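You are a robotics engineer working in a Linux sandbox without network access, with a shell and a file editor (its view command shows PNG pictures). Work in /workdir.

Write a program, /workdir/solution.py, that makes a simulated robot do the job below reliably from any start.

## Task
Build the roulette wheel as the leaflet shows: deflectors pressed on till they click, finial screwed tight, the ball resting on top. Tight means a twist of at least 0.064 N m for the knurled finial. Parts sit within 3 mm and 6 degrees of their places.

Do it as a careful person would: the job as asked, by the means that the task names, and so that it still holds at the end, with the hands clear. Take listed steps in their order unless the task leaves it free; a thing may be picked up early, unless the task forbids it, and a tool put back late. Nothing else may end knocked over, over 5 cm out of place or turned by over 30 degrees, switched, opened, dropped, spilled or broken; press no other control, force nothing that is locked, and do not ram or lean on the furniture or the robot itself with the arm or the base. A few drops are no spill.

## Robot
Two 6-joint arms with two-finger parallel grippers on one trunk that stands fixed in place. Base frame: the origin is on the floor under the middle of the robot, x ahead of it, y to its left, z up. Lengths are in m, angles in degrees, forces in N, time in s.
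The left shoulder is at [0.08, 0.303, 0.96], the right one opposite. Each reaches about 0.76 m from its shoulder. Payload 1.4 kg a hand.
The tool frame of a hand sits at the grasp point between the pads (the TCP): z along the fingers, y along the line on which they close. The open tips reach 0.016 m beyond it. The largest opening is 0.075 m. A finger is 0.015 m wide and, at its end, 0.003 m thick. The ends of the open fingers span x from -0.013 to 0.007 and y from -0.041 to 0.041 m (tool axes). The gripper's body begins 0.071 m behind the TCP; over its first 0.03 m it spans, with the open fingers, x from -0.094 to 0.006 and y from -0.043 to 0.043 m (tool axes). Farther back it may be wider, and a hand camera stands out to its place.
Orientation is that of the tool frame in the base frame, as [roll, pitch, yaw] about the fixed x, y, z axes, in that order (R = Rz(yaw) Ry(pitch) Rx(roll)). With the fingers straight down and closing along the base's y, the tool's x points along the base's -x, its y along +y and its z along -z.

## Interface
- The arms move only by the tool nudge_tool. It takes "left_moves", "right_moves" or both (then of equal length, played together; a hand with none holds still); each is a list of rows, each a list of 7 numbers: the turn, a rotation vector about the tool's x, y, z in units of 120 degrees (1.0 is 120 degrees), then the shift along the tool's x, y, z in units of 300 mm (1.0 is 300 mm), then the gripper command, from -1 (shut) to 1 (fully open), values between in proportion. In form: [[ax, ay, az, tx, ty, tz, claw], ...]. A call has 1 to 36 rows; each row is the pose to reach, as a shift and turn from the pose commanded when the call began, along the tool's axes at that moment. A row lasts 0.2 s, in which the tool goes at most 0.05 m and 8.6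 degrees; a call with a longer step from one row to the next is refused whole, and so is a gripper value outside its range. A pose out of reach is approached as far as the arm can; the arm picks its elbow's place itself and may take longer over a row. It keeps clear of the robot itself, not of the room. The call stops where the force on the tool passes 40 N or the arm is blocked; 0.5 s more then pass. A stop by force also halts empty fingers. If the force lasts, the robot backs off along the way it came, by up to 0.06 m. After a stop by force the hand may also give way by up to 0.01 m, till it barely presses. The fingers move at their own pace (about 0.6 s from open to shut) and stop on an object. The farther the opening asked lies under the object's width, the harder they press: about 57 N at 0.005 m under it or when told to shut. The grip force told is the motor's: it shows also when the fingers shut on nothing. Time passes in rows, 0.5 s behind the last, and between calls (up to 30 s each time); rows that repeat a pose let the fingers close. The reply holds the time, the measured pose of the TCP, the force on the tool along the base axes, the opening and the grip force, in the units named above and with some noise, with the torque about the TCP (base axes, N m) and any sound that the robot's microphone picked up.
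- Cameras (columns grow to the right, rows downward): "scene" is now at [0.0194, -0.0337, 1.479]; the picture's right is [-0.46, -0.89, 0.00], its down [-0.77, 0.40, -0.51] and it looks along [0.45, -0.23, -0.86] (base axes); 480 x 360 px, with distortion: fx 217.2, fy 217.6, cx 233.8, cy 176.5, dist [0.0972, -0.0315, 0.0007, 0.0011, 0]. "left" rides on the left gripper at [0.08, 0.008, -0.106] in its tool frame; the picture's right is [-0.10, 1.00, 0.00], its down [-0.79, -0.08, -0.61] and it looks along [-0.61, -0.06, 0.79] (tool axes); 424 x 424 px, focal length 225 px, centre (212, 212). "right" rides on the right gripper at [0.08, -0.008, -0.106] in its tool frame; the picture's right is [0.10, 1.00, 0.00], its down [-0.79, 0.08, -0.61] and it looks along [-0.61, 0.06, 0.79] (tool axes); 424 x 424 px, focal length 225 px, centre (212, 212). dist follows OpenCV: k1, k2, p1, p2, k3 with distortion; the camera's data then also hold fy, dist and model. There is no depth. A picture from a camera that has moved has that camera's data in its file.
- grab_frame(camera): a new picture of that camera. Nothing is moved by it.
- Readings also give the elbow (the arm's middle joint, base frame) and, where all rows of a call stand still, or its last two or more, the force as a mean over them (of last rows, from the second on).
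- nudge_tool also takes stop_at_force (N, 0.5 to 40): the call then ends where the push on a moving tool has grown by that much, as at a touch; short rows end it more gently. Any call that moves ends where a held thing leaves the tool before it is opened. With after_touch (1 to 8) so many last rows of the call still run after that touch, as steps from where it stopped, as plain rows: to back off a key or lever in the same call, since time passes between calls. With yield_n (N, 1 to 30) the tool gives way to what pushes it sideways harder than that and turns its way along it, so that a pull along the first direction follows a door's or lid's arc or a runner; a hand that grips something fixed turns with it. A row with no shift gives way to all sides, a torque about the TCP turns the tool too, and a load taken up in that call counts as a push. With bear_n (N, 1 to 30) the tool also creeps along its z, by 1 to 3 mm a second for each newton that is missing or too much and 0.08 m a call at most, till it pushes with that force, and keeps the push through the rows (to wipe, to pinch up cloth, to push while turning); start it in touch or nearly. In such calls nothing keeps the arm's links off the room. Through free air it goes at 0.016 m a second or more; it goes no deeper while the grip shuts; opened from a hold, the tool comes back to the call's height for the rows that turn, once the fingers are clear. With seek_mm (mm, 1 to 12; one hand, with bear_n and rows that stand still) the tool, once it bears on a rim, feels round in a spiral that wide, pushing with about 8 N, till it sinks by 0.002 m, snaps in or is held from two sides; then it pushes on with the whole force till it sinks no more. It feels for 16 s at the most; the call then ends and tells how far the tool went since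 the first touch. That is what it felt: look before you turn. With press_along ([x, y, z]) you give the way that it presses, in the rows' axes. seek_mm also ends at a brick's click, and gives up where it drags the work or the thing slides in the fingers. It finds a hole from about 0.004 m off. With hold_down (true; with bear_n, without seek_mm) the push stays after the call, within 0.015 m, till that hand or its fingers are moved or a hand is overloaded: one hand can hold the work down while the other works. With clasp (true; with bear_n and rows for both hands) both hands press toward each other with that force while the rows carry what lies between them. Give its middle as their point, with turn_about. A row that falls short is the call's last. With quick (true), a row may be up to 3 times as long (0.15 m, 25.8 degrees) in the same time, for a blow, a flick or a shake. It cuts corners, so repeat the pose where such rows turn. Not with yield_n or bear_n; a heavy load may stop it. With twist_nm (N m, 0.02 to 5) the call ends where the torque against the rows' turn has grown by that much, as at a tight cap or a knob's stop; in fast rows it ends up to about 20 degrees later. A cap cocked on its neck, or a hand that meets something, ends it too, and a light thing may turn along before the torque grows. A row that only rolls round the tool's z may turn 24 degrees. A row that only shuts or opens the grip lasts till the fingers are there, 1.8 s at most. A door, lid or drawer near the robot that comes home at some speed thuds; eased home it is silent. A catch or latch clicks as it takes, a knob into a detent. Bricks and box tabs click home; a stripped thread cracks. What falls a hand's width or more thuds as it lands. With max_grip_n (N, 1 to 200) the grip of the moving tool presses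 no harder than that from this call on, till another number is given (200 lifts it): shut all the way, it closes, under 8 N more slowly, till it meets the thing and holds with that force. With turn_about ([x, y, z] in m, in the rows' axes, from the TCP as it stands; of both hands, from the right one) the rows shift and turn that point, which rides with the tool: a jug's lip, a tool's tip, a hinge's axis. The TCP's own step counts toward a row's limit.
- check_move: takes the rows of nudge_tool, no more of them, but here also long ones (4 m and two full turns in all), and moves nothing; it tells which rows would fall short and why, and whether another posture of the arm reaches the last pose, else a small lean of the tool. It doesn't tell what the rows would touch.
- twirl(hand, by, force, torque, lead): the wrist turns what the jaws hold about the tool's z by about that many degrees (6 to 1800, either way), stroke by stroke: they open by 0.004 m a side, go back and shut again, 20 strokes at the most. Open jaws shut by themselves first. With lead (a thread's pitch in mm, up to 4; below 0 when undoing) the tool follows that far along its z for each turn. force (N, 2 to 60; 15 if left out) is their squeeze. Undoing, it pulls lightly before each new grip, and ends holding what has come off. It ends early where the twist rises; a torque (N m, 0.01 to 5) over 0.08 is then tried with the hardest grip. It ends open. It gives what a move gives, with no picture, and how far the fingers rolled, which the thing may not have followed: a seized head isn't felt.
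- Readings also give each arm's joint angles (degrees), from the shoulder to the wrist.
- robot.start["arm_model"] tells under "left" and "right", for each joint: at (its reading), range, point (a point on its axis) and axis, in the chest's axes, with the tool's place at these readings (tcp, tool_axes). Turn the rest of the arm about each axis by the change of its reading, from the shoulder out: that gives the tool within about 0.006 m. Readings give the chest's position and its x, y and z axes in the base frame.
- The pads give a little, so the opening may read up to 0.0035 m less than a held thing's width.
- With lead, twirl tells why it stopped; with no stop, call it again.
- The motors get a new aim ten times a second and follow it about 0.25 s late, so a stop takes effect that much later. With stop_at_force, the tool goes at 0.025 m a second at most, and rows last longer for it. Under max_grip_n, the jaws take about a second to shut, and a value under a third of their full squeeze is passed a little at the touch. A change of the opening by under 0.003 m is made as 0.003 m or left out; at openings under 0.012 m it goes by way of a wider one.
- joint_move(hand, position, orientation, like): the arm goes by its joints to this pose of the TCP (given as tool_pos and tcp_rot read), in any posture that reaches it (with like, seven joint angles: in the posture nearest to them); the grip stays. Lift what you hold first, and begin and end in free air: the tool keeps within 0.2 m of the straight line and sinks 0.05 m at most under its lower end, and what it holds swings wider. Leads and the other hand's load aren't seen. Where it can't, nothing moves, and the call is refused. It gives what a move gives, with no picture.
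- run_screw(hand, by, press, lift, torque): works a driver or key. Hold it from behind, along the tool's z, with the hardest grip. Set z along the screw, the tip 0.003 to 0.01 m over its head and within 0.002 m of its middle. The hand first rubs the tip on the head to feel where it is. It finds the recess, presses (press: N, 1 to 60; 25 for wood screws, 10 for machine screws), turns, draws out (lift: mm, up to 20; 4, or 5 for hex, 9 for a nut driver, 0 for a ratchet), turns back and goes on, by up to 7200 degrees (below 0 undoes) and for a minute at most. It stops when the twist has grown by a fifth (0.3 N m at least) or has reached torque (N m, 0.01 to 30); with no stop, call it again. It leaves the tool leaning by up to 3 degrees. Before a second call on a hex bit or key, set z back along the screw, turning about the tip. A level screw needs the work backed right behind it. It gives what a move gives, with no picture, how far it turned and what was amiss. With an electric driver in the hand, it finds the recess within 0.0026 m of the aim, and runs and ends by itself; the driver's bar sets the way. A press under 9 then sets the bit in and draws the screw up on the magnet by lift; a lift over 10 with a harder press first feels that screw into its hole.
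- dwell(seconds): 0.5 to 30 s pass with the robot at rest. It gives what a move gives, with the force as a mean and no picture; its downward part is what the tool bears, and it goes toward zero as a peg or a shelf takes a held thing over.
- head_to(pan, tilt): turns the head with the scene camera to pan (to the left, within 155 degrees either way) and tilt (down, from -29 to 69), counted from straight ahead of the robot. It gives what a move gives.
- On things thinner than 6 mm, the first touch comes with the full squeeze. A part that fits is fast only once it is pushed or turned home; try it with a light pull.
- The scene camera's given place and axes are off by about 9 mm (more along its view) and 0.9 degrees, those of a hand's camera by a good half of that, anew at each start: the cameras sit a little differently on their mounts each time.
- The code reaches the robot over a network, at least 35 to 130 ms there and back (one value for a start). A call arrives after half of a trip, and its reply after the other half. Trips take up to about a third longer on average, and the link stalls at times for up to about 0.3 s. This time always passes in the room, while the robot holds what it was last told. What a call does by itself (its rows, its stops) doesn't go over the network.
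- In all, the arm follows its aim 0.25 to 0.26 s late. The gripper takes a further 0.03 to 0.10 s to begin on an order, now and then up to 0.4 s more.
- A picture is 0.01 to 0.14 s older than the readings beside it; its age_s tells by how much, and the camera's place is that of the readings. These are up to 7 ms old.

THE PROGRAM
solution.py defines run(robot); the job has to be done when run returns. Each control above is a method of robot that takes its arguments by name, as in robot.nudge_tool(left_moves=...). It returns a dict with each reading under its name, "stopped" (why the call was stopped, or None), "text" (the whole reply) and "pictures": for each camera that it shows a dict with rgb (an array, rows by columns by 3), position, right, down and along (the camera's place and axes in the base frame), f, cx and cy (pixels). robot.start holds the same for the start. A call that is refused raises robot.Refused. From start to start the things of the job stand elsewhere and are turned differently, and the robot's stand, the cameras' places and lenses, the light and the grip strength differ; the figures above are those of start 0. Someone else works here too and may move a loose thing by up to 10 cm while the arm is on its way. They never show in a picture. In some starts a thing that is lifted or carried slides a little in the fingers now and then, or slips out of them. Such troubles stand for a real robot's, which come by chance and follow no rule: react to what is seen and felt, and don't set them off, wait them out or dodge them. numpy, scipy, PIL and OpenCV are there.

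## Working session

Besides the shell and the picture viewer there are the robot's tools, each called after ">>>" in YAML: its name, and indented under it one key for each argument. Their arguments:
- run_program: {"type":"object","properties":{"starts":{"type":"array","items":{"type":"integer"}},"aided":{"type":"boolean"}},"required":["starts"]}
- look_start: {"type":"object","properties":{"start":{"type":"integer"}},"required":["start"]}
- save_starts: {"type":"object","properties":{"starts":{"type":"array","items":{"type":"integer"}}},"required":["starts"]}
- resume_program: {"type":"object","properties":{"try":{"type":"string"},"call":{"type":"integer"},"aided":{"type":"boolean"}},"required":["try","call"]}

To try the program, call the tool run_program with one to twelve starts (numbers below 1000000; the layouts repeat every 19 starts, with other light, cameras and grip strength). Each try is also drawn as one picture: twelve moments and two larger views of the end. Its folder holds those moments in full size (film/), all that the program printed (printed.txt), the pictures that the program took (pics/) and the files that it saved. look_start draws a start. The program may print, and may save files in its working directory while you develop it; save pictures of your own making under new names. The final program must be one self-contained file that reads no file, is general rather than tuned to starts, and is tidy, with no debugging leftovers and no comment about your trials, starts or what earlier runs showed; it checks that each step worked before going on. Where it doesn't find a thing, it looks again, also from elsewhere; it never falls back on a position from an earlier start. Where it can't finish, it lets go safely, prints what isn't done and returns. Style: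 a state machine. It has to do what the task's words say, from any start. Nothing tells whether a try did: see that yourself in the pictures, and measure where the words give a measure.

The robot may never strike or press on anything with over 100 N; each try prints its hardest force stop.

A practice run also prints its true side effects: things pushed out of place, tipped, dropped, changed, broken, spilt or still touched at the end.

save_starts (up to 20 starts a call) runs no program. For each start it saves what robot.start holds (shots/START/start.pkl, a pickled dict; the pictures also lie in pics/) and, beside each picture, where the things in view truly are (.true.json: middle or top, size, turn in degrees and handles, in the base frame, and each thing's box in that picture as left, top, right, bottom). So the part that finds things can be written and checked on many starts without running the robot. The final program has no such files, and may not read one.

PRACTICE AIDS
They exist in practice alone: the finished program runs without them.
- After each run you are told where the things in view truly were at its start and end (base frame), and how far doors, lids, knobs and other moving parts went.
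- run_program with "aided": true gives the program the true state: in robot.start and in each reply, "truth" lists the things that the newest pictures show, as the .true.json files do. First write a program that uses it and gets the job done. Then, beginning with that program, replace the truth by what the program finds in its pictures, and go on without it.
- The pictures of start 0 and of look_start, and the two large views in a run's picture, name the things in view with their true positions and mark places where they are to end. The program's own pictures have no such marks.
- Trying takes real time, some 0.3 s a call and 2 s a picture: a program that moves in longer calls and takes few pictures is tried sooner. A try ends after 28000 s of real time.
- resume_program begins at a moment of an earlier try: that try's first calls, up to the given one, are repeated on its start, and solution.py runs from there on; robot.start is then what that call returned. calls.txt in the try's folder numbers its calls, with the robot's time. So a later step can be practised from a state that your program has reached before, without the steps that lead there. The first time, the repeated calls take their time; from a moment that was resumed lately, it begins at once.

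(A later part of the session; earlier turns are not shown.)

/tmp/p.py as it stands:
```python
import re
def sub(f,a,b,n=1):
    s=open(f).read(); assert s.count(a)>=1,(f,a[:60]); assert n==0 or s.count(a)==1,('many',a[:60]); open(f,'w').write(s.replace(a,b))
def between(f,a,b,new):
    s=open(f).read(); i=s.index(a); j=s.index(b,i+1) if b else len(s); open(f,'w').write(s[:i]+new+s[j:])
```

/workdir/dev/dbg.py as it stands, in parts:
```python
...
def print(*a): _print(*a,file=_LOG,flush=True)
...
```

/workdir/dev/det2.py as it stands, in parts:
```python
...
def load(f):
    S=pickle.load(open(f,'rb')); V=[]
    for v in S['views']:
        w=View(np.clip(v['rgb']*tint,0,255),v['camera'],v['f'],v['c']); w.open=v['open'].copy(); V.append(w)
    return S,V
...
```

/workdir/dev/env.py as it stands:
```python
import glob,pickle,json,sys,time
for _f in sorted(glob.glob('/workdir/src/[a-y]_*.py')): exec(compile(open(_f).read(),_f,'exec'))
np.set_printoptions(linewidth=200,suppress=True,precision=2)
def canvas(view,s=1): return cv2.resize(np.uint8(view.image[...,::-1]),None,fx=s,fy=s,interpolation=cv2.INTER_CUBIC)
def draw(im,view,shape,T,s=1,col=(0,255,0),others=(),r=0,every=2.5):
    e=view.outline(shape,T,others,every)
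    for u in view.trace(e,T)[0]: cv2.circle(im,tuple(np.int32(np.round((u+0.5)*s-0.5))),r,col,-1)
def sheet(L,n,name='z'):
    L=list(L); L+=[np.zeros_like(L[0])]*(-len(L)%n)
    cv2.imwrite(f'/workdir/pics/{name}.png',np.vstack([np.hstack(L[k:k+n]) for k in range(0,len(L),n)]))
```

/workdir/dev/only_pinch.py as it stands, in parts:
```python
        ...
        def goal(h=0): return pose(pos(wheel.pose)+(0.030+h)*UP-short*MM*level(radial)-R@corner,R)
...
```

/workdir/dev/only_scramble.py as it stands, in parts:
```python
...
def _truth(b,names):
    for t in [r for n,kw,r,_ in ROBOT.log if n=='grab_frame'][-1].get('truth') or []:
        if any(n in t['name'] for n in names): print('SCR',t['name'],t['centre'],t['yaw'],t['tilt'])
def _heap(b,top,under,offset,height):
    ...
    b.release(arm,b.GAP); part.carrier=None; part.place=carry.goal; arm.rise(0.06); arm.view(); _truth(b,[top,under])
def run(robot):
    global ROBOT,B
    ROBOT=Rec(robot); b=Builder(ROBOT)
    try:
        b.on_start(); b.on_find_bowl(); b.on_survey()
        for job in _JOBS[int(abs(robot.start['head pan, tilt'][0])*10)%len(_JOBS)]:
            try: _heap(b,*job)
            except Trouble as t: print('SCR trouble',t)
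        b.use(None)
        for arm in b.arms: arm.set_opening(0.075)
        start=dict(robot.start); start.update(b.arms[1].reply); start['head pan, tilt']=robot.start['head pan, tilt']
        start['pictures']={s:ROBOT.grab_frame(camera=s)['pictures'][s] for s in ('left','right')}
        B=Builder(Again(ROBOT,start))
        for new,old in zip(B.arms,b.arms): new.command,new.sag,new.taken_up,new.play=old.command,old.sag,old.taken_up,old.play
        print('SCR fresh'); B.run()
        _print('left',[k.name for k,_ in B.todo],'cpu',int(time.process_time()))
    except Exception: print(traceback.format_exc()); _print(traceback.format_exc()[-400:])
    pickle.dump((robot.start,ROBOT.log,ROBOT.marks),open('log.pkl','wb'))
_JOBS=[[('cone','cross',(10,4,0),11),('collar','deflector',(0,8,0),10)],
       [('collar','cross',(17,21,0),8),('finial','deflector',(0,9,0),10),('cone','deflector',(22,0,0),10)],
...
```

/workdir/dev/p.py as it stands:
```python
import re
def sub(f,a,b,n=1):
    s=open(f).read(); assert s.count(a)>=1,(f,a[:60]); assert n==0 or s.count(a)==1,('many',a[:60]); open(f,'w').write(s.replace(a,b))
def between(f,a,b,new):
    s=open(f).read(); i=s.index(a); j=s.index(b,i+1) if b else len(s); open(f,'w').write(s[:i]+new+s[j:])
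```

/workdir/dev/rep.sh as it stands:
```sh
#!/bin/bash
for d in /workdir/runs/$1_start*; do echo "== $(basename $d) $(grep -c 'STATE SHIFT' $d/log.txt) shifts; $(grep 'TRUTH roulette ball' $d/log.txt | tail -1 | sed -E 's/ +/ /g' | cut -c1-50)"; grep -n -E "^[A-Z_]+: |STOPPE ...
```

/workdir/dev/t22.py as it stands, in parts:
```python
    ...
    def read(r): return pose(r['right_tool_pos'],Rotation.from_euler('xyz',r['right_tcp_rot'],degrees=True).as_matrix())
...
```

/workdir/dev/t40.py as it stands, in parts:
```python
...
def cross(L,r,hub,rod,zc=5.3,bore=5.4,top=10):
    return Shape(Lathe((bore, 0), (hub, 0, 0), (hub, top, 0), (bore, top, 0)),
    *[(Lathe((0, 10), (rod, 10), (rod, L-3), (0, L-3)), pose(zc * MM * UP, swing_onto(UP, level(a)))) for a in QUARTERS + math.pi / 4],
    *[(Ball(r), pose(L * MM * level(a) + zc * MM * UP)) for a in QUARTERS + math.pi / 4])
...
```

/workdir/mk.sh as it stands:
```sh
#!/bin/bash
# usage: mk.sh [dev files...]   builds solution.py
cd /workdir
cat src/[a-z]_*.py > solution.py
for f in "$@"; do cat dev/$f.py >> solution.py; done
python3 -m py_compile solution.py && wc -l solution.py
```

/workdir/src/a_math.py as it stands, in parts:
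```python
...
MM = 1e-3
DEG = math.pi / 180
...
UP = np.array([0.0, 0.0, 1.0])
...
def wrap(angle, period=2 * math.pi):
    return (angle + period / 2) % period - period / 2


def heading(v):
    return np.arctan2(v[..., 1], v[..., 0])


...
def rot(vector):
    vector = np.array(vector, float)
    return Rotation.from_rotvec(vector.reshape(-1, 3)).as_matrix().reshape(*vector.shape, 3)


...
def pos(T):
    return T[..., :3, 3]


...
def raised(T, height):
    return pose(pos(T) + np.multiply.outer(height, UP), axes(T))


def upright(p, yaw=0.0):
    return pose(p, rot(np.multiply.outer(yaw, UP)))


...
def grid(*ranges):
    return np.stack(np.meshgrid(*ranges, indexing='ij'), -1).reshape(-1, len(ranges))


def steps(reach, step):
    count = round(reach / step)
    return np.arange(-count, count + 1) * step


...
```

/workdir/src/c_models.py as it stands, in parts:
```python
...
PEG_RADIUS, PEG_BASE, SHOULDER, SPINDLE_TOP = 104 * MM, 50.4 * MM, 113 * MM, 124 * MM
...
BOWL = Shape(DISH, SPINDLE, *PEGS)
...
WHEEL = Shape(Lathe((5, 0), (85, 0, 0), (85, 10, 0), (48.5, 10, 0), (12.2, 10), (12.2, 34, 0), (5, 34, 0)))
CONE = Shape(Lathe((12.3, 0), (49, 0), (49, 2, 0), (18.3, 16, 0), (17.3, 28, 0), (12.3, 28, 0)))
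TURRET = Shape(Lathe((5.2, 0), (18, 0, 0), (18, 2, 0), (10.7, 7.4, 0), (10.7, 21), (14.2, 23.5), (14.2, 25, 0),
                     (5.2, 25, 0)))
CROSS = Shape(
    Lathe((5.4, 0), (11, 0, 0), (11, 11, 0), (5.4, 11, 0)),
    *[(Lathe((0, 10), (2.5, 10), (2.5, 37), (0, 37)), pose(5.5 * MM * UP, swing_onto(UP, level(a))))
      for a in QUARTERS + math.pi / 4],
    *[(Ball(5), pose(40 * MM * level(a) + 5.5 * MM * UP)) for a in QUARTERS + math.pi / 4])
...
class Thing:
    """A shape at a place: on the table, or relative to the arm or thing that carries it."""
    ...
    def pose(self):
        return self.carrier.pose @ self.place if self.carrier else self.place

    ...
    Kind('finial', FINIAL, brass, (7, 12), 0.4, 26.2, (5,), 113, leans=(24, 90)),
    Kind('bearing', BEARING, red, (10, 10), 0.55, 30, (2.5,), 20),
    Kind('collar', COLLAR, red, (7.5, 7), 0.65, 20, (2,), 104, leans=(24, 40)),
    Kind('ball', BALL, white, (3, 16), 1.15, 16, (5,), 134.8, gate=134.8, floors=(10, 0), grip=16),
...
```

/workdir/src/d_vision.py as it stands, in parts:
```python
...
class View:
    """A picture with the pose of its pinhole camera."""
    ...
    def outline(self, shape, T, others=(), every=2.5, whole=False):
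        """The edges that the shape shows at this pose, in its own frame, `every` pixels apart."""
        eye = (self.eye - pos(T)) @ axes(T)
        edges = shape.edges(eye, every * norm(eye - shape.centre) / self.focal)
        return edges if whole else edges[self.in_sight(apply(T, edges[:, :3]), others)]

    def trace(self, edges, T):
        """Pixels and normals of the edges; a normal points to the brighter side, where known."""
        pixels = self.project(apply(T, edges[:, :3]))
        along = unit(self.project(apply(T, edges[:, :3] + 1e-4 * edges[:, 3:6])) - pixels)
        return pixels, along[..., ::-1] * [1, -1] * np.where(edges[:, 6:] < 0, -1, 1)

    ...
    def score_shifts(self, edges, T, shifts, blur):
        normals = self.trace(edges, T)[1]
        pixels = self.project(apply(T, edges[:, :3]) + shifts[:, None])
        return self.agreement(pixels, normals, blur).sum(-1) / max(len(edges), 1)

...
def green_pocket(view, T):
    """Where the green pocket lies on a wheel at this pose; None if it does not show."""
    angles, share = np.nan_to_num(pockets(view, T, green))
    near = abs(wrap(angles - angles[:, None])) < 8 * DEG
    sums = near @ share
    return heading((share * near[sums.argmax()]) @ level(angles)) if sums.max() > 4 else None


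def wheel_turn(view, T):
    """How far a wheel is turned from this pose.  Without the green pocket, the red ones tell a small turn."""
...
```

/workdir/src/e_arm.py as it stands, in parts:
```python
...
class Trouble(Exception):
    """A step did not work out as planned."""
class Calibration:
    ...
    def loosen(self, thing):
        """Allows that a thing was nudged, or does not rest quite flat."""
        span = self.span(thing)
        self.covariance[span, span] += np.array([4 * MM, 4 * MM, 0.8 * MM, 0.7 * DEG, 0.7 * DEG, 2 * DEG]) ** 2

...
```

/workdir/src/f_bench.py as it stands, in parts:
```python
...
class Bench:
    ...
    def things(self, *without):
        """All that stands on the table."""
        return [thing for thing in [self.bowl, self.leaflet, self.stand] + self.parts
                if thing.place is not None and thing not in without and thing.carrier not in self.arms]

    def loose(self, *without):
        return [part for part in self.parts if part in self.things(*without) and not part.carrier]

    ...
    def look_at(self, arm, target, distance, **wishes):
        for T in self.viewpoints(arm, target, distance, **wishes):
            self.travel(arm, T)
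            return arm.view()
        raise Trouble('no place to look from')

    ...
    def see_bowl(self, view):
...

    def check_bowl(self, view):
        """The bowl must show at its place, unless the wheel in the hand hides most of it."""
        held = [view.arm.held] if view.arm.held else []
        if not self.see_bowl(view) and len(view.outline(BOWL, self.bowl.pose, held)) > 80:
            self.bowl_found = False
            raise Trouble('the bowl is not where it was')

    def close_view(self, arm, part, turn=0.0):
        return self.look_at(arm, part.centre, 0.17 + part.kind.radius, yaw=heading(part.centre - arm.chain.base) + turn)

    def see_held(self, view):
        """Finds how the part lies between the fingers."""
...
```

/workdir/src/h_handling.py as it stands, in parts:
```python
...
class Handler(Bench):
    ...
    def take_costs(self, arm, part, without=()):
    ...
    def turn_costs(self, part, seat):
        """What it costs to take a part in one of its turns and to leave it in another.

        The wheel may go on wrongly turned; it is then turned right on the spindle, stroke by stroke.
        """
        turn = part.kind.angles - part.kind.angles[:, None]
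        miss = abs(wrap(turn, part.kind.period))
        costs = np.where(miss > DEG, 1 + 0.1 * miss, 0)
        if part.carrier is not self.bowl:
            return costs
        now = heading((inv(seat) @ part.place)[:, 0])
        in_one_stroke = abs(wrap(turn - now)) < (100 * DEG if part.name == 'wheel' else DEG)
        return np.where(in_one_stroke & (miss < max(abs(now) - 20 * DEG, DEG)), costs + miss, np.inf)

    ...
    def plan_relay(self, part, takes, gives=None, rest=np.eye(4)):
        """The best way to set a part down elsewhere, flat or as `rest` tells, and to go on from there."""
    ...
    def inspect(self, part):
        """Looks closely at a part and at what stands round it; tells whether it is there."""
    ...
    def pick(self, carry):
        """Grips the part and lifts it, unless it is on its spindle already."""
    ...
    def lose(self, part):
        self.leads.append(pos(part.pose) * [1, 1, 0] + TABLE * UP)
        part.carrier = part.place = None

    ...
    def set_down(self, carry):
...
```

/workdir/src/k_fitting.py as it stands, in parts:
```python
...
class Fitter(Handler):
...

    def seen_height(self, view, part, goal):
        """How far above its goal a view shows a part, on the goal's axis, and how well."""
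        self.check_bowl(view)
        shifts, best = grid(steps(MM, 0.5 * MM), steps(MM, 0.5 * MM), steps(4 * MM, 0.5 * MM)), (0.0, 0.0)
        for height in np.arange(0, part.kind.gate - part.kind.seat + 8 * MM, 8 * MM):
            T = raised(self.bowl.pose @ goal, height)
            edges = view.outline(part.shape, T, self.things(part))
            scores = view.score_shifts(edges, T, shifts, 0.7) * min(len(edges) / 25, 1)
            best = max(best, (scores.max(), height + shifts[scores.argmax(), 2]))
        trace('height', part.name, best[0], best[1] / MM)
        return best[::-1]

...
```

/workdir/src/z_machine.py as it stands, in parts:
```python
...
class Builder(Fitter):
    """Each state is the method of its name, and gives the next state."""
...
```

View /workdir/pics/z4.png

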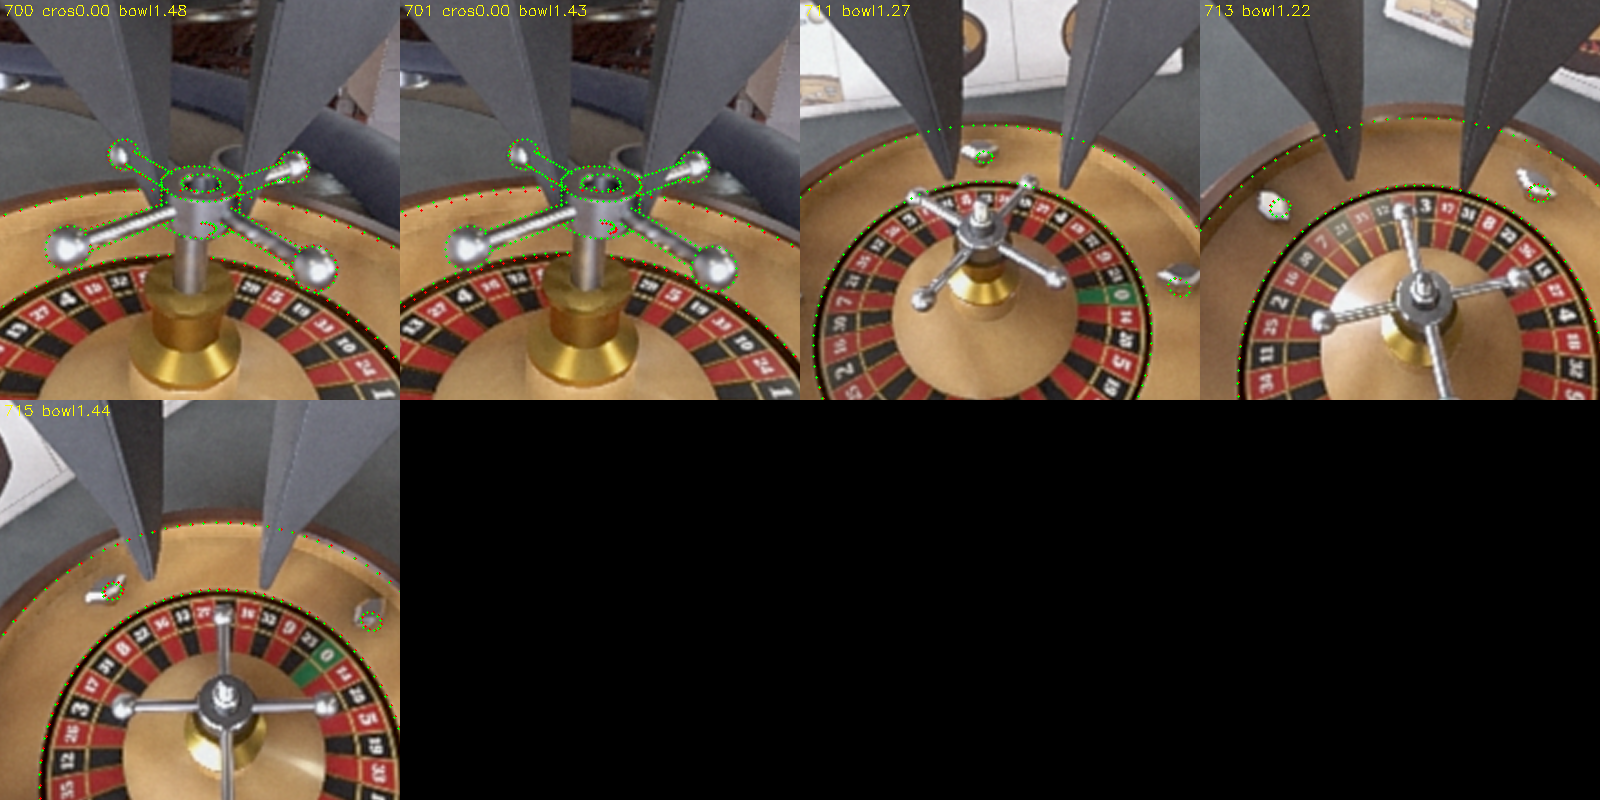

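View /workdir/pics/z5.png

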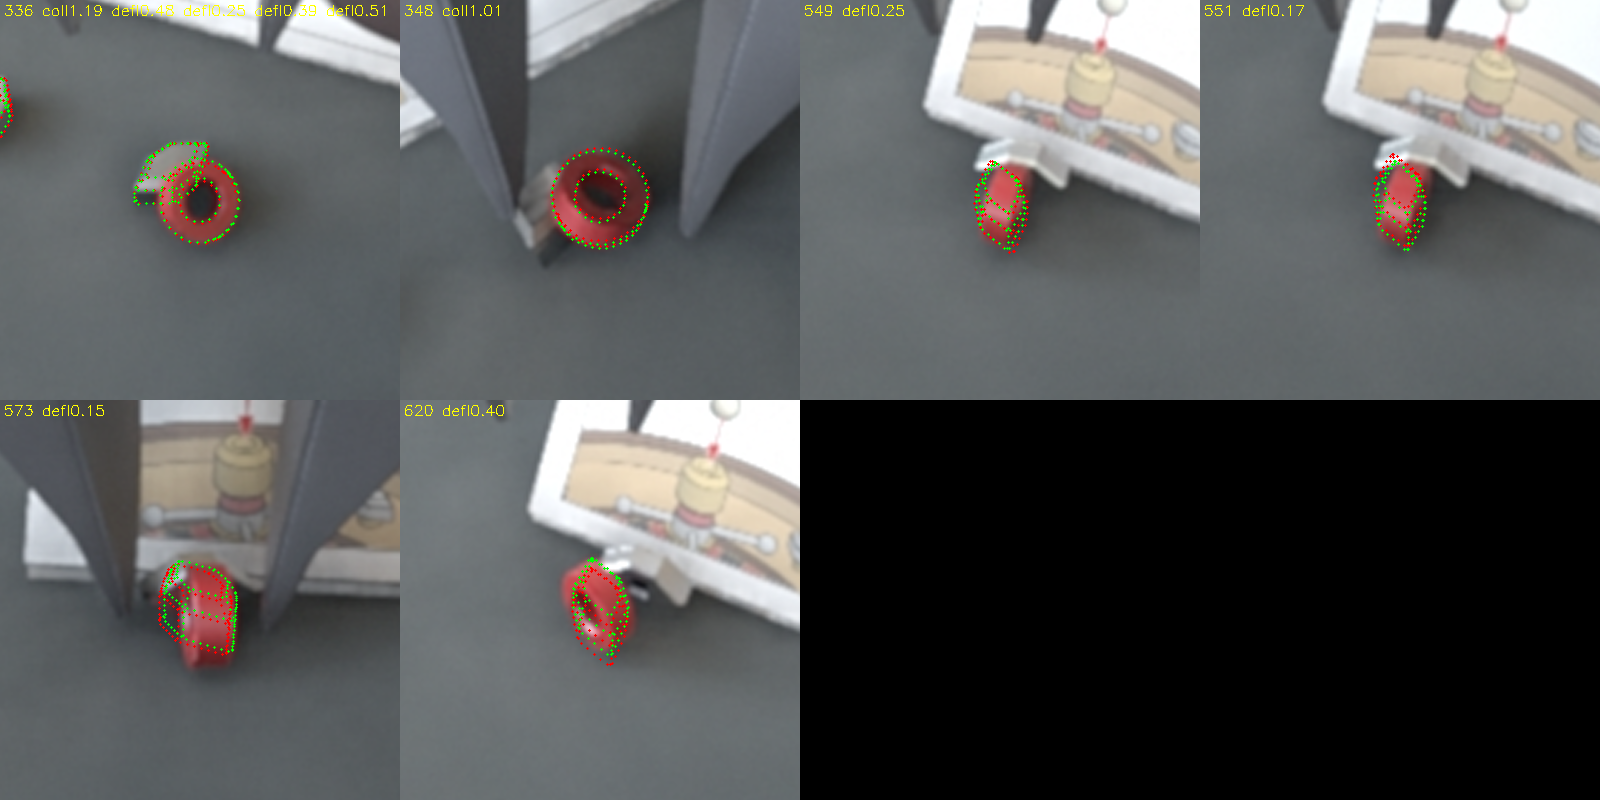

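```bash
cd /workdir && cp -r src dev/bak/s049 && python3 - <<'E'
exec(open('dev/p.py').read())
sub('src/c_models.py',"20, (2,), 104, leans=(24, 40)),","20, (2,), 104, leans=(24, 40, 90)),")
sub('src/c_models.py',"0.55, 30, (2.5,), 20),","0.55, 30, (2.5,), 20, leans=(90,)),")
between('src/f_bench.py','    def check_bowl','    def close_view','''    def check_bowl(self, view):
        """The bowl must show at or very near its place, unless the wheel in the hand hides most of it."""
        held = [view.arm.held] if view.arm.held else []
        if self.see_bowl(view) or len(view.outline(BOWL, self.bowl.pose, held)) <= 80:
            return
        self.calibration.loosen(self.bowl)
        if not self.see_bowl(view):
            self.bowl_found = False
            raise Trouble('the bowl is not where it was')

''')
sub('src/h_handling.py',"< (100 * DEG if part.name == 'wheel' else DEG)","< min(part.kind.period / 2, 100 * DEG)")
between('src/k_fitting.py','    def seen_height',None,'''    def seen_on_axis(self, view, part, seat):
        """How well a view shows a part on its seat's axis, how high above the seat, and how far turned."""
        self.check_bowl(view)
        shifts, best = grid(steps(MM, 0.5 * MM), steps(MM, 0.5 * MM), steps(4 * MM, 0.5 * MM)), (0.0, 0.0, 0.0)
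        heights = np.arange(0, part.kind.gate - part.kind.seat + 8 * MM, 8 * MM)
        for height, turn in grid(heights, steps(44 * DEG, 2 * DEG) if part.name == 'cross' else [0]):
            T = self.bowl.pose @ seat @ upright(height * UP, turn)
            edges = view.outline(part.shape, T, self.things(part))
            scores = view.score_shifts(edges, T, shifts, 0.7) * min(len(edges) / 25, 1)
            best = max(best, (scores.max(), height + shifts[scores.argmax(), 2], turn))
        trace('height', part.name, best[0], best[1] / MM, best[2] / DEG)
        return best

    def is_home(self, carry):
        """Looks whether a part sits at its seat, or has dropped beyond the fingers; if not, notes where it is."""
        arm, part, target = carry.arm, carry.part, pos(self.bowl.pose @ carry.seat)
        for turn in (None, 40 * DEG, -40 * DEG):
            view = arm.view() if turn is None else self.look_at(
                arm, target, 0.15 + SPINDLE_TOP - part.kind.seat, yaw=heading(target - arm.chain.base) + turn)
            score, height, twist = self.seen_on_axis(view, part, carry.seat)
            shows, sure = score > (0.7 if part.name == 'ball' else 0.35), True
            if part.name == 'wheel':
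                T = self.bowl.pose @ raised(carry.goal, height)
                twist, sure = wrap(heading(carry.goal[:, 0]) + wheel_turn(view, T)), green_pocket(view, T) is not None
            low = height < max(4.2 * MM, part.kind.drop - 4 * MM)
            home = shows or carry.fast if part.name == 'deflector' else shows and low and abs(twist) < 3.5 * DEG
            if sure and (home or shows and low):
                break
        part.place, part.inspected = carry.seat if home else carry.seat @ upright(height * UP, twist), True
        if not (shows or home):
            self.lose(part)
        return home and (carry.fast or part.name != 'finial')
''')
E
cat > /tmp/t.py <<'E'
exec(open('/workdir/dev/up.py').read())
np.set_printoptions(linewidth=200,suppress=True,precision=2)
E
cat dev/rp.py | head -60; grep -h "^height cross" runs/06[134]*/log.txt | awk '{print $3,$4}' | tr '\n' ';'; grep -h "TRUTH cross" runs/06[134]*/log.txt | sed -E 's/.*yaw ([-0-9.]+).*/\1/' | tr '\n' ' '
```

```text
"""replay(run, upto): runs the run's own program on its logged replies; returns the namespace"""
import pickle,os,sys,glob
class Stop(BaseException): pass
class Fake:
    class Refused(Exception): pass
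    def __init__(s,start,log,upto): s.start=start; s.log=log; s.k=0; s.upto=upto
    def __getattr__(s,name):
        def call(**kw):
            if s.k>=min(s.upto,len(s.log)): raise Stop()
            n,_,rep,_=s.log[s.k]; s.k+=1
            assert n==name,(n,name,s.k)
            if 'refused' in rep: raise s.Refused(rep['refused'])
            return rep
        return call
def rundir(r): return sorted(glob.glob(f'/workdir/runs/*_start{r}'))[-1] if str(r).isdigit() else f'/workdir/runs/{r}'
def replay(run,upto=10**9):
    d=rundir(run); start,log,_=pickle.load(open(d+'/log.pkl','rb'))
    src=open(d+'/solution.py').read(); src=src[:src.index('import pickle, time')]+open('/workdir/dev/dbg.py').read()
    w='/tmp/rp/'+os.path.basename(d); os.makedirs(w,exist_ok=True); os.chdir(w); ns={'__name__':'__main__'}; exec(compile(src,'sol','exec'),ns)
    try: ns['run'](Fake(start,log,upto))
    except Stop as e: ns["_exc"]=e
    os.chdir('/workdir'); return ns
if __name__=='__main__':
    ns=replay(sys.argv[1],int(sys.argv[2]) if len(sys.argv)>2 else 10**9); d=rundir(sys.argv[1])
    pickle.dump(ns['ROBOT'].marks,open(d+'/marks.pkl','wb')); os.system(f'cp /tmp/rp/{os.path.basename(d)}/log.txt {d}/log2.txt')
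0.54 0.50;0.71 1.00;0.69 0.50;0.74 1.50;0.65 -0.50;0.73 2.00;0.55 0.50;0.64 1.00;0.57 0.00;0.47 -1.00;0.67 -1.00;0.64 0.00;0.65 1.50;0.65 -0.50;0.65 4.00;0.58 0.00;0.68 1.00;0.56 -1.50;0.64 0.50;0.69 2.00;0.68 0.00;0.28 1.50;0.28 3.00;0.30 1.50;0.43 -0.50;-1.0 0.0 -90.0 90.0 0.0 -90.0 0.0 179.0 -1.0 2.0 180.0 0.0 90.0 -90.0 1.0 0.0 0.0 -88.0 270.0 0.0 90.0 97.0 -2.0 
```

```bash
cd /workdir && cat > dev/t_cross.py <<'E'
exec(open('/workdir/dev/env.py').read())
import re,time
for d in sorted(glob.glob('/workdir/runs/06[34]*')):
    L=open(d+'/log.txt').read(); calls=[int(c) for c in re.findall(r'height cross .*#(\d+)',L)]; tr=re.findall(r'TRUTH cross.*yaw ([-0-9.]+)',L)
    if not calls: continue
    start,log,marks=pickle.load(open(d+'/log.pkl','rb'))
    for n in calls:
        m=[m for m in marks if m[0]==n and m[1]=='bowl'][-1]; p=list(log[n-1][2]['pictures'].values())[0]
        v=View(p['rgb'],m[2],p['f'],(p['cx']-.5,p['cy']-.5)); B=m[4]; t=time.process_time()
        others=[Thing(BOWL,B),Thing(TURRET,raised(B,.068)),Thing(CONE,raised(B,.04)),Thing(WHEEL,raised(B,.03))]
        shifts=grid(steps(MM,.5*MM),steps(MM,.5*MM),steps(4*MM,.5*MM)); best=(0,0,0)
        for h,a in grid(np.arange(0,.039,.008),steps(44*DEG,2*DEG)):
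            T=B@upright((.093+h)*UP,a); e=v.outline(CROSS,T,others); s=v.score_shifts(e,T,shifts,.7)*min(len(e)/25,1); best=max(best,(s.max(),h+shifts[s.argmax(),2],a))
        print(d[-12:],n,'score %.2f h %.1f turn %.0f'%(best[0],best[1]/MM,best[2]/DEG),'truth',[wrap(float(x),90) for x in tr],'cpu %.1f'%(time.process_time()-t))
E
OMP_NUM_THREADS=1 python3 dev/t_cross.py
```

```text
/063_start74 511 score 0.56 h 2.0 turn 0 truth [-1.0] cpu 5.1
/063_start82 815 score 0.57 h 0.0 turn 2 truth [2.0] cpu 5.0
/063_start84 630 score 0.64 h -1.0 turn 0 truth [0.0] cpu 5.0
/063_start85 596 score 0.63 h -0.5 turn 0 truth [0.0] cpu 5.0
/063_start86 700 score 0.64 h 1.0 turn 0 truth [0.0] cpu 5.3
/063_start87 664 score 0.61 h 0.0 turn 0 truth [0.0] cpu 4.7
/063_start88 627 score 0.60 h 0.0 turn 0 truth [1.0] cpu 5.0
/063_start89 786 score 0.57 h 0.0 turn 0 truth [0.0] cpu 5.7
/063_start90 484 score 0.60 h 1.5 turn 0 truth [0.0] cpu 5.2
/063_start91 620 score 0.61 h 1.0 turn 2 truth [2.0] cpu 5.2
s/064_start0 732 score 0.56 h 0.5 turn 0 truth [0.0] cpu 5.7
/064_start14 652 score 0.67 h 2.0 turn 0 truth [0.0] cpu 5.4
/064_start16 687 score 0.64 h 2.0 turn 0 truth [0.0] cpu 5.5
s/064_start4 711 score 0.51 h 0.0 turn 8 truth [7.0] cpu 4.2
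s/064_start4 713 score 0.67 h 1.0 turn 8 truth [7.0] cpu 4.7
s/064_start4 715 score 0.68 h -1.0 turn 8 truth [7.0] cpu 4.8
s/064_start6 838 score 0.50 h 1.0 turn -2 truth [-2.0] cpu 5.3
```

```bash
cd /workdir && python3 - <<'E'
exec(open('dev/p.py').read())
sub('dev/only_scramble.py',"def run(robot):",'''def _edge(b,name):
    part=[p for p in b.loose() if p.name==name][0]; kind=part.kind; b.inspect(part)
    carry=b.plan_relay(part,{arm:b.take_costs(arm,part) for arm in b.arms},None,pose([-kind.height/2,0,kind.radius],rot([0,math.pi/2,0])))
    if not carry.part: print('SCR no way',name); return
    b.pick(carry); b.set_down(carry); carry.arm.view(); _truth(b,[name])
_fit=Builder.on_fit; _OFF=[1]
def _f(self):
    if self.carry.part.name=='cross' and _OFF: _OFF.pop(); self.carry.goal=self.carry.goal@upright((0,0,0),14*DEG)
    return _fit(self)
Builder.on_fit=_f
def run(robot):''')
sub('dev/only_scramble.py',"try: _heap(b,*job)","try: (_heap if len(job)>1 else _edge)(b,*job)")
between('dev/only_scramble.py','_JOBS=[[',None,"_JOBS=[[('collar',),('bearing',)]]\n")
E
./mk.sh dbg only_scramble; python3 dev/names.py
```

```text
2524 solution.py
```

>>> run_program:
  starts: [4,13,1]
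  aided: true

```text
start 4: the program ran to its end; ended at 1284 s after 734 calls; force stops 0; side effects: none; picture: runs/065_start4/film.png
truly, at the start (base frame, m): roulette bowl middle [0.363, -0.339, 0.797], turned -93.0 degrees; white spacer middle [0.286, -0.638, 0.741], turned -160.0 degrees; ball bearing middle [0.267, -0.579, 0.74], turned -45.0 degrees; numbered wheel middle [0.463, -0.694, 0.752], turned -60.0 degrees; wooden cone middle [0.464, -0.06, 0.749], turned -73.0 degrees; brass turret middle [0.315, -0.086, 0.747], turned -178.0 degrees; cross handle middle [0.594, -0.045, 0.74], turned 119.0 degrees; red collar middle [0.44, 0.036, 0.738], turned -97.0 degrees; roulette ball middle [0.295, -0.522, 0.753], turned -90.0 degrees; knurled finial middle [0.497, -0.157, 0.747], turned -26.0 degrees; diamond deflector middle [0.39, 0.034, 0.74], turned -121.0 degrees; diamond deflector middle [0.365, -0.117, 0.74], turned -111.0 degrees; diamond deflector middle [0.353, 0.169, 0.74], turned 51.0 degrees; diamond deflector middle [0.406, 0.092, 0.74], turned 135.0 degrees; ball stand middle [0.295, -0.522, 0.741], turned -90.0 degrees; brown chip carrier middle [0.506, 0.72, 0.87], turned -60.0 degrees
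truly, at the end (base frame, m): roulette bowl middle [0.363, -0.339, 0.797], turned -93.0 degrees; numbered wheel middle [0.363, -0.339, 0.782], turned -92.0 degrees; wooden cone middle [0.363, -0.339, 0.789], turned -26.0 degrees; brass turret middle [0.363, -0.339, 0.816], turned 88.0 degrees; cross handle middle [0.363, -0.338, 0.834], turned -3.0 degrees; red collar middle [0.363, -0.338, 0.843], turned -69.0 degrees; knurled finial middle [0.363, -0.339, 0.86], turned -9.0 degrees; diamond deflector middle [0.368, -0.235, 0.79], turned -93.0 degrees; diamond deflector middle [0.359, -0.443, 0.79], turned 86.0 degrees; diamond deflector middle [0.259, -0.334, 0.79], turned -92.0 degrees; diamond deflector middle [0.467, -0.343, 0.79], turned -94.0 degrees; ball stand middle [0.295, -0.522, 0.741], turned -90.0 degrees
left [] cpu 179

start 13: the program ran to its end; ended at 1274 s after 605 calls; force stops 0; side effects: none; picture: runs/065_start13/film.png
truly, at the start (base frame, m): roulette bowl middle [0.554, -0.002, 0.797], turned -45.0 degrees; white spacer middle [0.663, -0.283, 0.741], turned 37.0 degrees; ball bearing middle [0.678, -0.218, 0.74], turned 46.0 degrees; numbered wheel middle [0.772, -0.138, 0.752], turned -45.0 degrees; wooden cone middle [0.339, 0.088, 0.749], turned -36.0 degrees; brass turret middle [0.283, 0.238, 0.747], turned -116.0 degrees; cross handle middle [0.452, 0.195, 0.74], turned 24.0 degrees; red collar middle [0.418, 0.337, 0.738], turned 91.0 degrees; knurled finial middle [0.516, 0.244, 0.747], turned -133.0 degrees; diamond deflector middle [0.478, 0.359, 0.74], turned 92.0 degrees; diamond deflector middle [0.351, 0.257, 0.74], turned 126.0 degrees; diamond deflector middle [0.393, 0.275, 0.74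], turned 142.0 degrees; diamond deflector middle [0.308, 0.29, 0.74], turned 68.0 degrees; card case middle [0.247, 0.817, 0.77], turned -25.0 degrees
truly, at the end (base frame, m): roulette bowl middle [0.554, -0.002, 0.797], turned -45.0 degrees; white spacer middle [0.554, -0.002, 0.749], turned 61.0 degrees; ball bearing middle [0.678, -0.218, 0.74], turned 46.0 degrees; numbered wheel middle [0.772, -0.138, 0.752], turned -45.0 degrees; wooden cone middle [0.339, 0.088, 0.749], turned -36.0 degrees; brass turret middle [0.283, 0.238, 0.747], turned -116.0 degrees; cross handle middle [0.452, 0.195, 0.74], turned 24.0 degrees; red collar middle [0.418, 0.337, 0.738], turned 91.0 degrees; knurled finial middle [0.516, 0.244, 0.747], turned -133.0 degrees; diamond deflector middle [0.627, 0.071, 0.79], turned 135.0 degrees; diamond deflector middle [0.48, 0.072, 0.79], turned 135.0 degrees; diamond deflector middle [0.627, -0.076, 0.79], turned -45.0 degrees
left ['bearing', 'wheel', 'cone', 'turret', 'cross', 'collar', 'finial', 'ball'] cpu 206

start 1: the program ran to its end; ended at 1330 s after 729 calls; force stops 0; side effects: none; picture: runs/065_start1/film.png
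truly, at the start (base frame, m): roulette bowl middle [0.393, -0.383, 0.797], turned -93.0 degrees; white spacer middle [0.325, -0.644, 0.741], turned -124.0 degrees; numbered wheel middle [0.45, -0.681, 0.752], turned -89.0 degrees; wooden cone middle [0.556, -0.096, 0.755], turned 133.0 degrees; brass turret middle [0.492, 0.017, 0.747], turned -102.0 degrees; cross handle middle [0.532, -0.16, 0.741], turned -102.0 degrees; red collar middle [0.507, 0.053, 0.738], turned 150.0 degrees; roulette ball middle [0.262, -0.577, 0.753], turned -104.0 degrees; knurled finial middle [0.385, -0.049, 0.747], turned -178.0 degrees; diamond deflector middle [0.459, -0.181, 0.74], turned -84.0 degrees; diamond deflector middle [0.411, -0.189, 0.74], turned -124.0 degrees; diamond deflector middle [0.393, 0.051, 0.74], turned 53.0 degrees; diamond deflector middle [0.374, -0.143, 0.74], turned 102.0 degrees; ball stand middle [0.262, -0.577, 0.741], turned -104.0 degrees; price card middle [0.528, 0.625, 0.96], turned -62.0 degrees; brown chip carrier middle [0.506, 0.67, 0.87], turned -60.0 degrees
truly, at the end (base frame, m): roulette bowl middle [0.392, -0.383, 0.797], turned -93.0 degrees; numbered wheel middle [0.392, -0.383, 0.782], turned -92.0 degrees; wooden cone middle [0.392, -0.383, 0.789], turned -29.0 degrees; brass turret middle [0.393, -0.383, 0.816], turned 169.0 degrees; cross handle middle [0.392, -0.383, 0.834], turned 177.0 degrees; red collar middle [0.507, 0.053, 0.738], turned 150.0 degrees; roulette ball middle [0.262, -0.577, 0.753], turned -104.0 degrees; knurled finial middle [0.383, 0.006, 0.747], turned -177.0 degrees; diamond deflector middle [0.289, -0.378, 0.79], turned 87.0 degrees; diamond deflector middle [0.397, -0.279, 0.79], turned -93.0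 degrees; diamond deflector middle [0.496, -0.387, 0.79], turned -93.0 degrees; diamond deflector middle [0.388, -0.487, 0.79], turned -94.0 degrees; ball stand middle [0.262, -0.577, 0.741], turned -104.0 degrees
left ['collar', 'finial', 'ball'] cpu 297
```

```bash
cd /workdir; dev/rep.sh 065; grep -H SCR runs/065_start*/log.txt | cut -c1-150; grep -n -E "bearing" runs/065_start13/log.txt | cut -c1-130 | head -50
```

```text
== 065_start1 0 shifts; 
648:VERIFY: the cross is not at its seat
== 065_start13 0 shifts; 
265:PICK: the bearing does not show under the hand
277:PICK: the bearing does not show under the hand
== 065_start4 0 shifts;  TRUTH roulette ball [ 0. 0. 143.] yaw -50.0 tilt 
629:VERIFY: the cross is not at its seat
runs/065_start1/log.txt:SCR no way collar
runs/065_start1/log.txt:SCR trouble something is in the way of the right hand
runs/065_start1/log.txt:SCR fresh
runs/065_start13/log.txt:SCR no way collar
runs/065_start13/log.txt:SCR trouble the bearing does not show under the hand
runs/065_start13/log.txt:SCR fresh
runs/065_start4/log.txt:SCR no way collar
runs/065_start4/log.txt:SCR no way bearing
runs/065_start4/log.txt:SCR fresh
63:see bearing 1.40 73 0.00 [-0.21 -0.1   0.26 -0.01 -0.    0.04] #42
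64:see bearing 0.53 22 14.58 [ -2.31   6.77 -17.15  -0.2    0.07   0.34] #65
65:see bearing 0.15 77 3.62 [ 4.98  3.06 -4.44 -0.5  -0.44  1.08] #32
66:see bearing 1.40 56 5.34 [-2.87 -0.47 -6.83 -0.47  0.33 -0.42] #71
67:try bearing [ 0.36 -0.29  0.75] 97.64 [False, False, True] #78
69:see bearing 0.60 117 0.02 [-0.14 -0.16 -0.32 -0.13 -0.1  -0.42] #82
70:found bearing [ 0.35 -0.28  0.75] 93.35 #82
128:see bearing 0.51 112 5.74 [ 3.09 -0.7  -1.03 -1.64 -1.11 -1.36] #93
129:see bearing -0.03 130 3.54 [-2.39 -1.48  0.42 -0.04  0.24  0.12] #96
130:SCR trouble the bearing does not show under the hand
198:see bearing 1.42 87 0.00 [ 0.    0.15 -0.02  0.    0.01  0.  ] #131
199:see bearing 0.04 59 2.95 [ 2.52 -6.94 -1.4  -0.06  0.54  2.67] #166
200:try bearing [ 0.26 -0.13  0.75] 87.10 [False] #168
202:see bearing 0.06 126 7.78 [ 1.05 -2.46 -1.6  -0.35 -1.16  2.26] #172
204:see bearing 1.07 117 0.10 [ 0.06 -0.48  1.38  0.01 -0.01  0.01] #174
205:found bearing [ 0.26 -0.14  0.75] 87.39 #174
256:carry bearing 3.37 left 105.00 table [0.34 0.   0.75] #177
258:see bearing 0.02 126 3.29 [ 1.45 -1.5  -0.35 -0.01 -0.2   0.97] #180
259:nudged bearing #182
260:see bearing 1.32 115 13.29 [ -2.65 -14.94  -2.18  -0.12  -0.36   0.53] #182
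262:carry bearing 7.93 left 105.00 table [ 0.34 -0.01  0.75] #182
264:see bearing 0.42 35 7.81 [-2.27  4.5   2.05  0.09  0.21 -0.82] #186
265:PICK: the bearing does not show under the hand
268:carry bearing inf None None table None #187
270:see bearing 0.00 126 6.96 [-2.67 -2.2  -3.25 -0.34  1.68 -0.54] #191
271:nudged bearing #193
272:see bearing 1.39 117 10.27 [ -4.97 -13.38   1.17  -0.17  -0.04  -0.73] #193
274:carry bearing 16.25 left 105.00 table [0.34 0.21 0.75] #193
276:see bearing 0.15 35 0.31 [-1.12  0.4  -0.08 -0.02 -0.15 -0.08] #197
277:PICK: the bearing does not show under the hand
280:carry bearing inf None None table None #198
282:see bearing 0.01 126 1.09 [ 0.24  1.52 -2.91  0.01  0.4   0.19] #201
283:nudged bearing #203
284:see bearing 1.33 114 4.64 [-5.93 -6.85 -0.1  -0.04 -0.72  0.37] #203
516:see bearing 0.02 88 4.34 [ 0.64  0.09  2.47 -0.11 -0.9  -2.6 ] #444
573:see bearing -0.05 71 6.77 [ 5.06 -0.04  2.88  0.01 -0.94 -0.25] #483
576:see bearing 0.23 103 42.62 [-8.16 -3.68 -0.9  -0.36 -2.39 -0.61] #485
649:see bearing 0.14 72 13.09 [-4.17 -6.16 14.04 -0.04  0.31  1.84] #543
653:see bearing 0.04 81 16.89 [  9.26   2.12 -11.76  -0.13  -2.98  -0.58] #545
686:see bearing 0.08 81 4.84 [-2.22 -0.88  0.67 -0.16 -1.99 -1.33] #565
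730:see bearing 0.41 96 24.34 [-5.83 -1.64 -1.08  0.08 -1.73  0.05] #599
740:Not done: bearing, wheel, cone, turret, cross, collar, finial, ball
```

```bash
cd /workdir && grep -n -E "collar|^close" runs/065_start1/log.txt | cut -c1-130 | head -70
```

```text
37:close 1.19 #49
53:close 1.28 #51
56:see collar 1.00 29 0.03 [-0.07 -0.55 -0.43  0.    0.74  0.28] #29
57:see collar 0.64 42 21.71 [  3.97  -1.7    2.25   1.49 -12.75   1.88] #51
58:try collar [ 0.12 -0.58  0.74] 103.68 [False] #51
61:close 0.94 #53
62:see collar 0.95 71 0.00 [ 0.03 -0.27 -0.28  0.   -0.02  0.01] #53
63:found collar [ 0.12 -0.57  0.74] 91.40 #53
85:close 0.44 #57
93:close 0.39 #59
105:close 0.36 #62
108:see collar 0.97 71 2.04 [ 1.13 -1.79 -0.03 -0.18  0.1  -0.72] #65
112:SCR no way collar
114:see collar 0.87 57 0.48 [-0.25  0.8   2.05  0.1  -1.2   0.1 ] #67
158:close 0.78 #128
163:close 1.17 #130
177:close 0.91 #132
184:close 0.89 #136
187:see collar 0.85 29 0.03 [-0.28 -1.77 -1.42  0.08 -0.39 -0.18] #124
188:see collar 0.22 32 20.63 [-6.43  8.41  9.07 -3.8  -0.72 -4.52] #108
189:try collar [ 0.16 -0.92  0.74] 50.56 [False] #136
190:close 0.45 #138
191:see collar 0.52 70 40.17 [-13.5   -2.81   1.82   1.64   3.84   3.64] #138
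192:close 0.14 #140
193:see collar 0.25 66 18.47 [ -2.96 -11.19 -16.13   0.58  -0.65  -0.64] #140
194:see collar 0.82 43 0.01 [-0.07 -1.35 -0.86  0.18  0.01  0.13] #136
195:nudged collar #140
196:see collar 0.89 54 40.28 [ -1.03  35.36  10.46   7.82 -11.8   -2.05] #108
197:nudged collar #140
198:see collar 0.79 39 20.45 [12.45  6.28 -0.82 10.14 -8.43  3.12] #124
199:try collar [ 0.25 -0.88  0.74] 49.99 [False, True] #140
200:close 0.33 #142
201:nudged collar #142
202:see collar 0.94 71 10.44 [ 0.57 -3.27 -1.89  5.6  -4.98  1.05] #142
203:found collar [ 0.25 -0.88  0.74] 55.22 #142
207:close 1.50 #144
235:close 0.44 #148
242:close 0.41 #150
255:close 0.41 #152
474:nudged collar #360
475:see collar 0.75 32 17.11 [-9.06  0.89  0.87 -6.49  6.41 -2.31] #360
668:carry collar inf None None table None #575
670:nudged collar #578
671:see collar 0.94 70 14.52 [ 6.84  4.23  0.29  4.68 -4.43  1.12] #578
680:see collar 0.63 25 19.30 [-5.12 29.41 21.29 -7.28  7.84 -0.19] #589
697:see collar 0.96 48 2.34 [ 0.7  -1.66 -1.3   2.4  -1.86  0.81] #603
730:see collar 0.54 21 19.02 [-4.5  -1.43  2.69 -6.95  6.78 -0.65] #638
735:see collar 0.20 29 2.11 [-1.93 -1.13 -3.92 -0.83  0.05 -0.98] #644
790:nudged collar #708
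791:see collar 0.85 48 29.74 [ 2.48 -5.62 -0.84  8.1  -8.2   0.32] #708
803:see collar 0.63 41 28.30 [-2.71 -2.14  3.67 -7.03  7.01 -0.19] #728
808:Not done: collar, finial, ball
```

```bash
cd /workdir && python3 dev/ov.py 065_start1 110 53:collar 136:collar 142:collar 578:collar && cp pics/z.png pics/z4.png; python3 dev/ov.py 065_start13 110 42:bearing 82:bearing 174:bearing 182:bearing && python3 -c "
import cv2,numpy as np
cv2.imwrite('pics/z5.png',np.vstack([cv2.imread('pics/z4.png'),cv2.imread('pics/z.png')]))"; grep -n "found collar\|found bearing" runs/06[45]*/log.txt | cut -c1-120
```

```text
runs/064_start0/log.txt:61:found bearing [ 0.31 -0.68  0.74] 0.01 #55
runs/064_start0/log.txt:66:found collar [ 0.55 -0.03  0.74] 0.01 #55
runs/064_start0/log.txt:223:found bearing [ 0.31 -0.68  0.74] 0.01 #174
runs/064_start0/log.txt:234:found collar [ 0.45 -0.02  0.74] 41.41 #178
runs/064_start14/log.txt:59:found bearing [ 0.3  -0.57  0.74] 0.01 #51
runs/064_start14/log.txt:76:found collar [ 0.6  -0.01  0.74] 0.01 #55
runs/064_start14/log.txt:232:found bearing [ 0.3  -0.57  0.74] 0.01 #166
runs/064_start14/log.txt:248:found collar [0.42 0.02 0.74] 45.95 #174
runs/064_start16/log.txt:57:found bearing [ 0.29 -0.56  0.74] 0.00 #57
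runs/064_start16/log.txt:69:found collar [0.59 0.05 0.74] 0.01 #59
runs/064_start16/log.txt:221:found bearing [ 0.29 -0.56  0.74] 0.00 #191
runs/064_start16/log.txt:230:found collar [0.48 0.04 0.74] 39.43 #193
runs/064_start4/log.txt:55:found bearing [ 0.27 -0.58  0.74] 0.00 #50
runs/064_start4/log.txt:65:found collar [0.45 0.03 0.74] 0.01 #53
runs/064_start4/log.txt:250:found bearing [ 0.27 -0.58  0.74] 0.01 #198
runs/064_start4/log.txt:257:found collar [ 0.29 -0.91  0.75] 45.31 #201
runs/064_start5/log.txt:56:found bearing [ 0.26 -0.61  0.74] 0.01 #50
runs/064_start5/log.txt:65:found collar [ 0.44 -0.16  0.74] 0.00 #54
runs/064_start5/log.txt:237:found bearing [ 0.26 -0.61  0.74] 0.01 #200
runs/064_start5/log.txt:246:found collar [ 0.55 -0.2   0.75] 27.83 #202
runs/064_start5/log.txt:759:found collar [ 0.35 -0.94  0.74] 44.62 #546
runs/064_start6/log.txt:70:found bearing [ 0.6  -0.24  0.74] 0.01 #74
runs/064_start6/log.txt:76:found collar [0.39 0.31 0.74] 0.01 #74
runs/064_start6/log.txt:236:found bearing [ 0.6  -0.23  0.74] 0.00 #218
runs/064_start6/log.txt:245:found collar [0.33 0.37 0.74] 42.37 #220
runs/065_start1/log.txt:55:found bearing [ 0.11 -0.54  0.75] 87.45 #51
runs/065_start1/log.txt:63:found collar [ 0.12 -0.57  0.74] 91.40 #53
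runs/065_start1/log.txt:186:found bearing [ 0.3  -0.69  0.74] 0.00 #136
runs/065_start1/log.txt:203:found collar [ 0.25 -0.88  0.74] 55.22 #142
runs/065_start13/log.txt:70:found bearing [ 0.35 -0.28  0.75] 93.35 #82
runs/065_start13/log.txt:75:found collar [0.42 0.34 0.74] 0.01 #82
runs/065_start13/log.txt:205:found bearing [ 0.26 -0.14  0.75] 87.39 #174
runs/065_start13/log.txt:210:found collar [0.42 0.34 0.74] 0.00 #174
runs/065_start4/log.txt:52:found bearing [ 0.11 -0.48  0.75] 97.47 #51
runs/065_start4/log.txt:58:found collar [0.45 0.03 0.74] 0.01 #51
runs/065_start4/log.txt:178:found bearing [ 0.27 -0.58  0.74] 0.01 #117
runs/065_start4/log.txt:184:found collar [0.45 0.03 0.74] 0.00 #117
```

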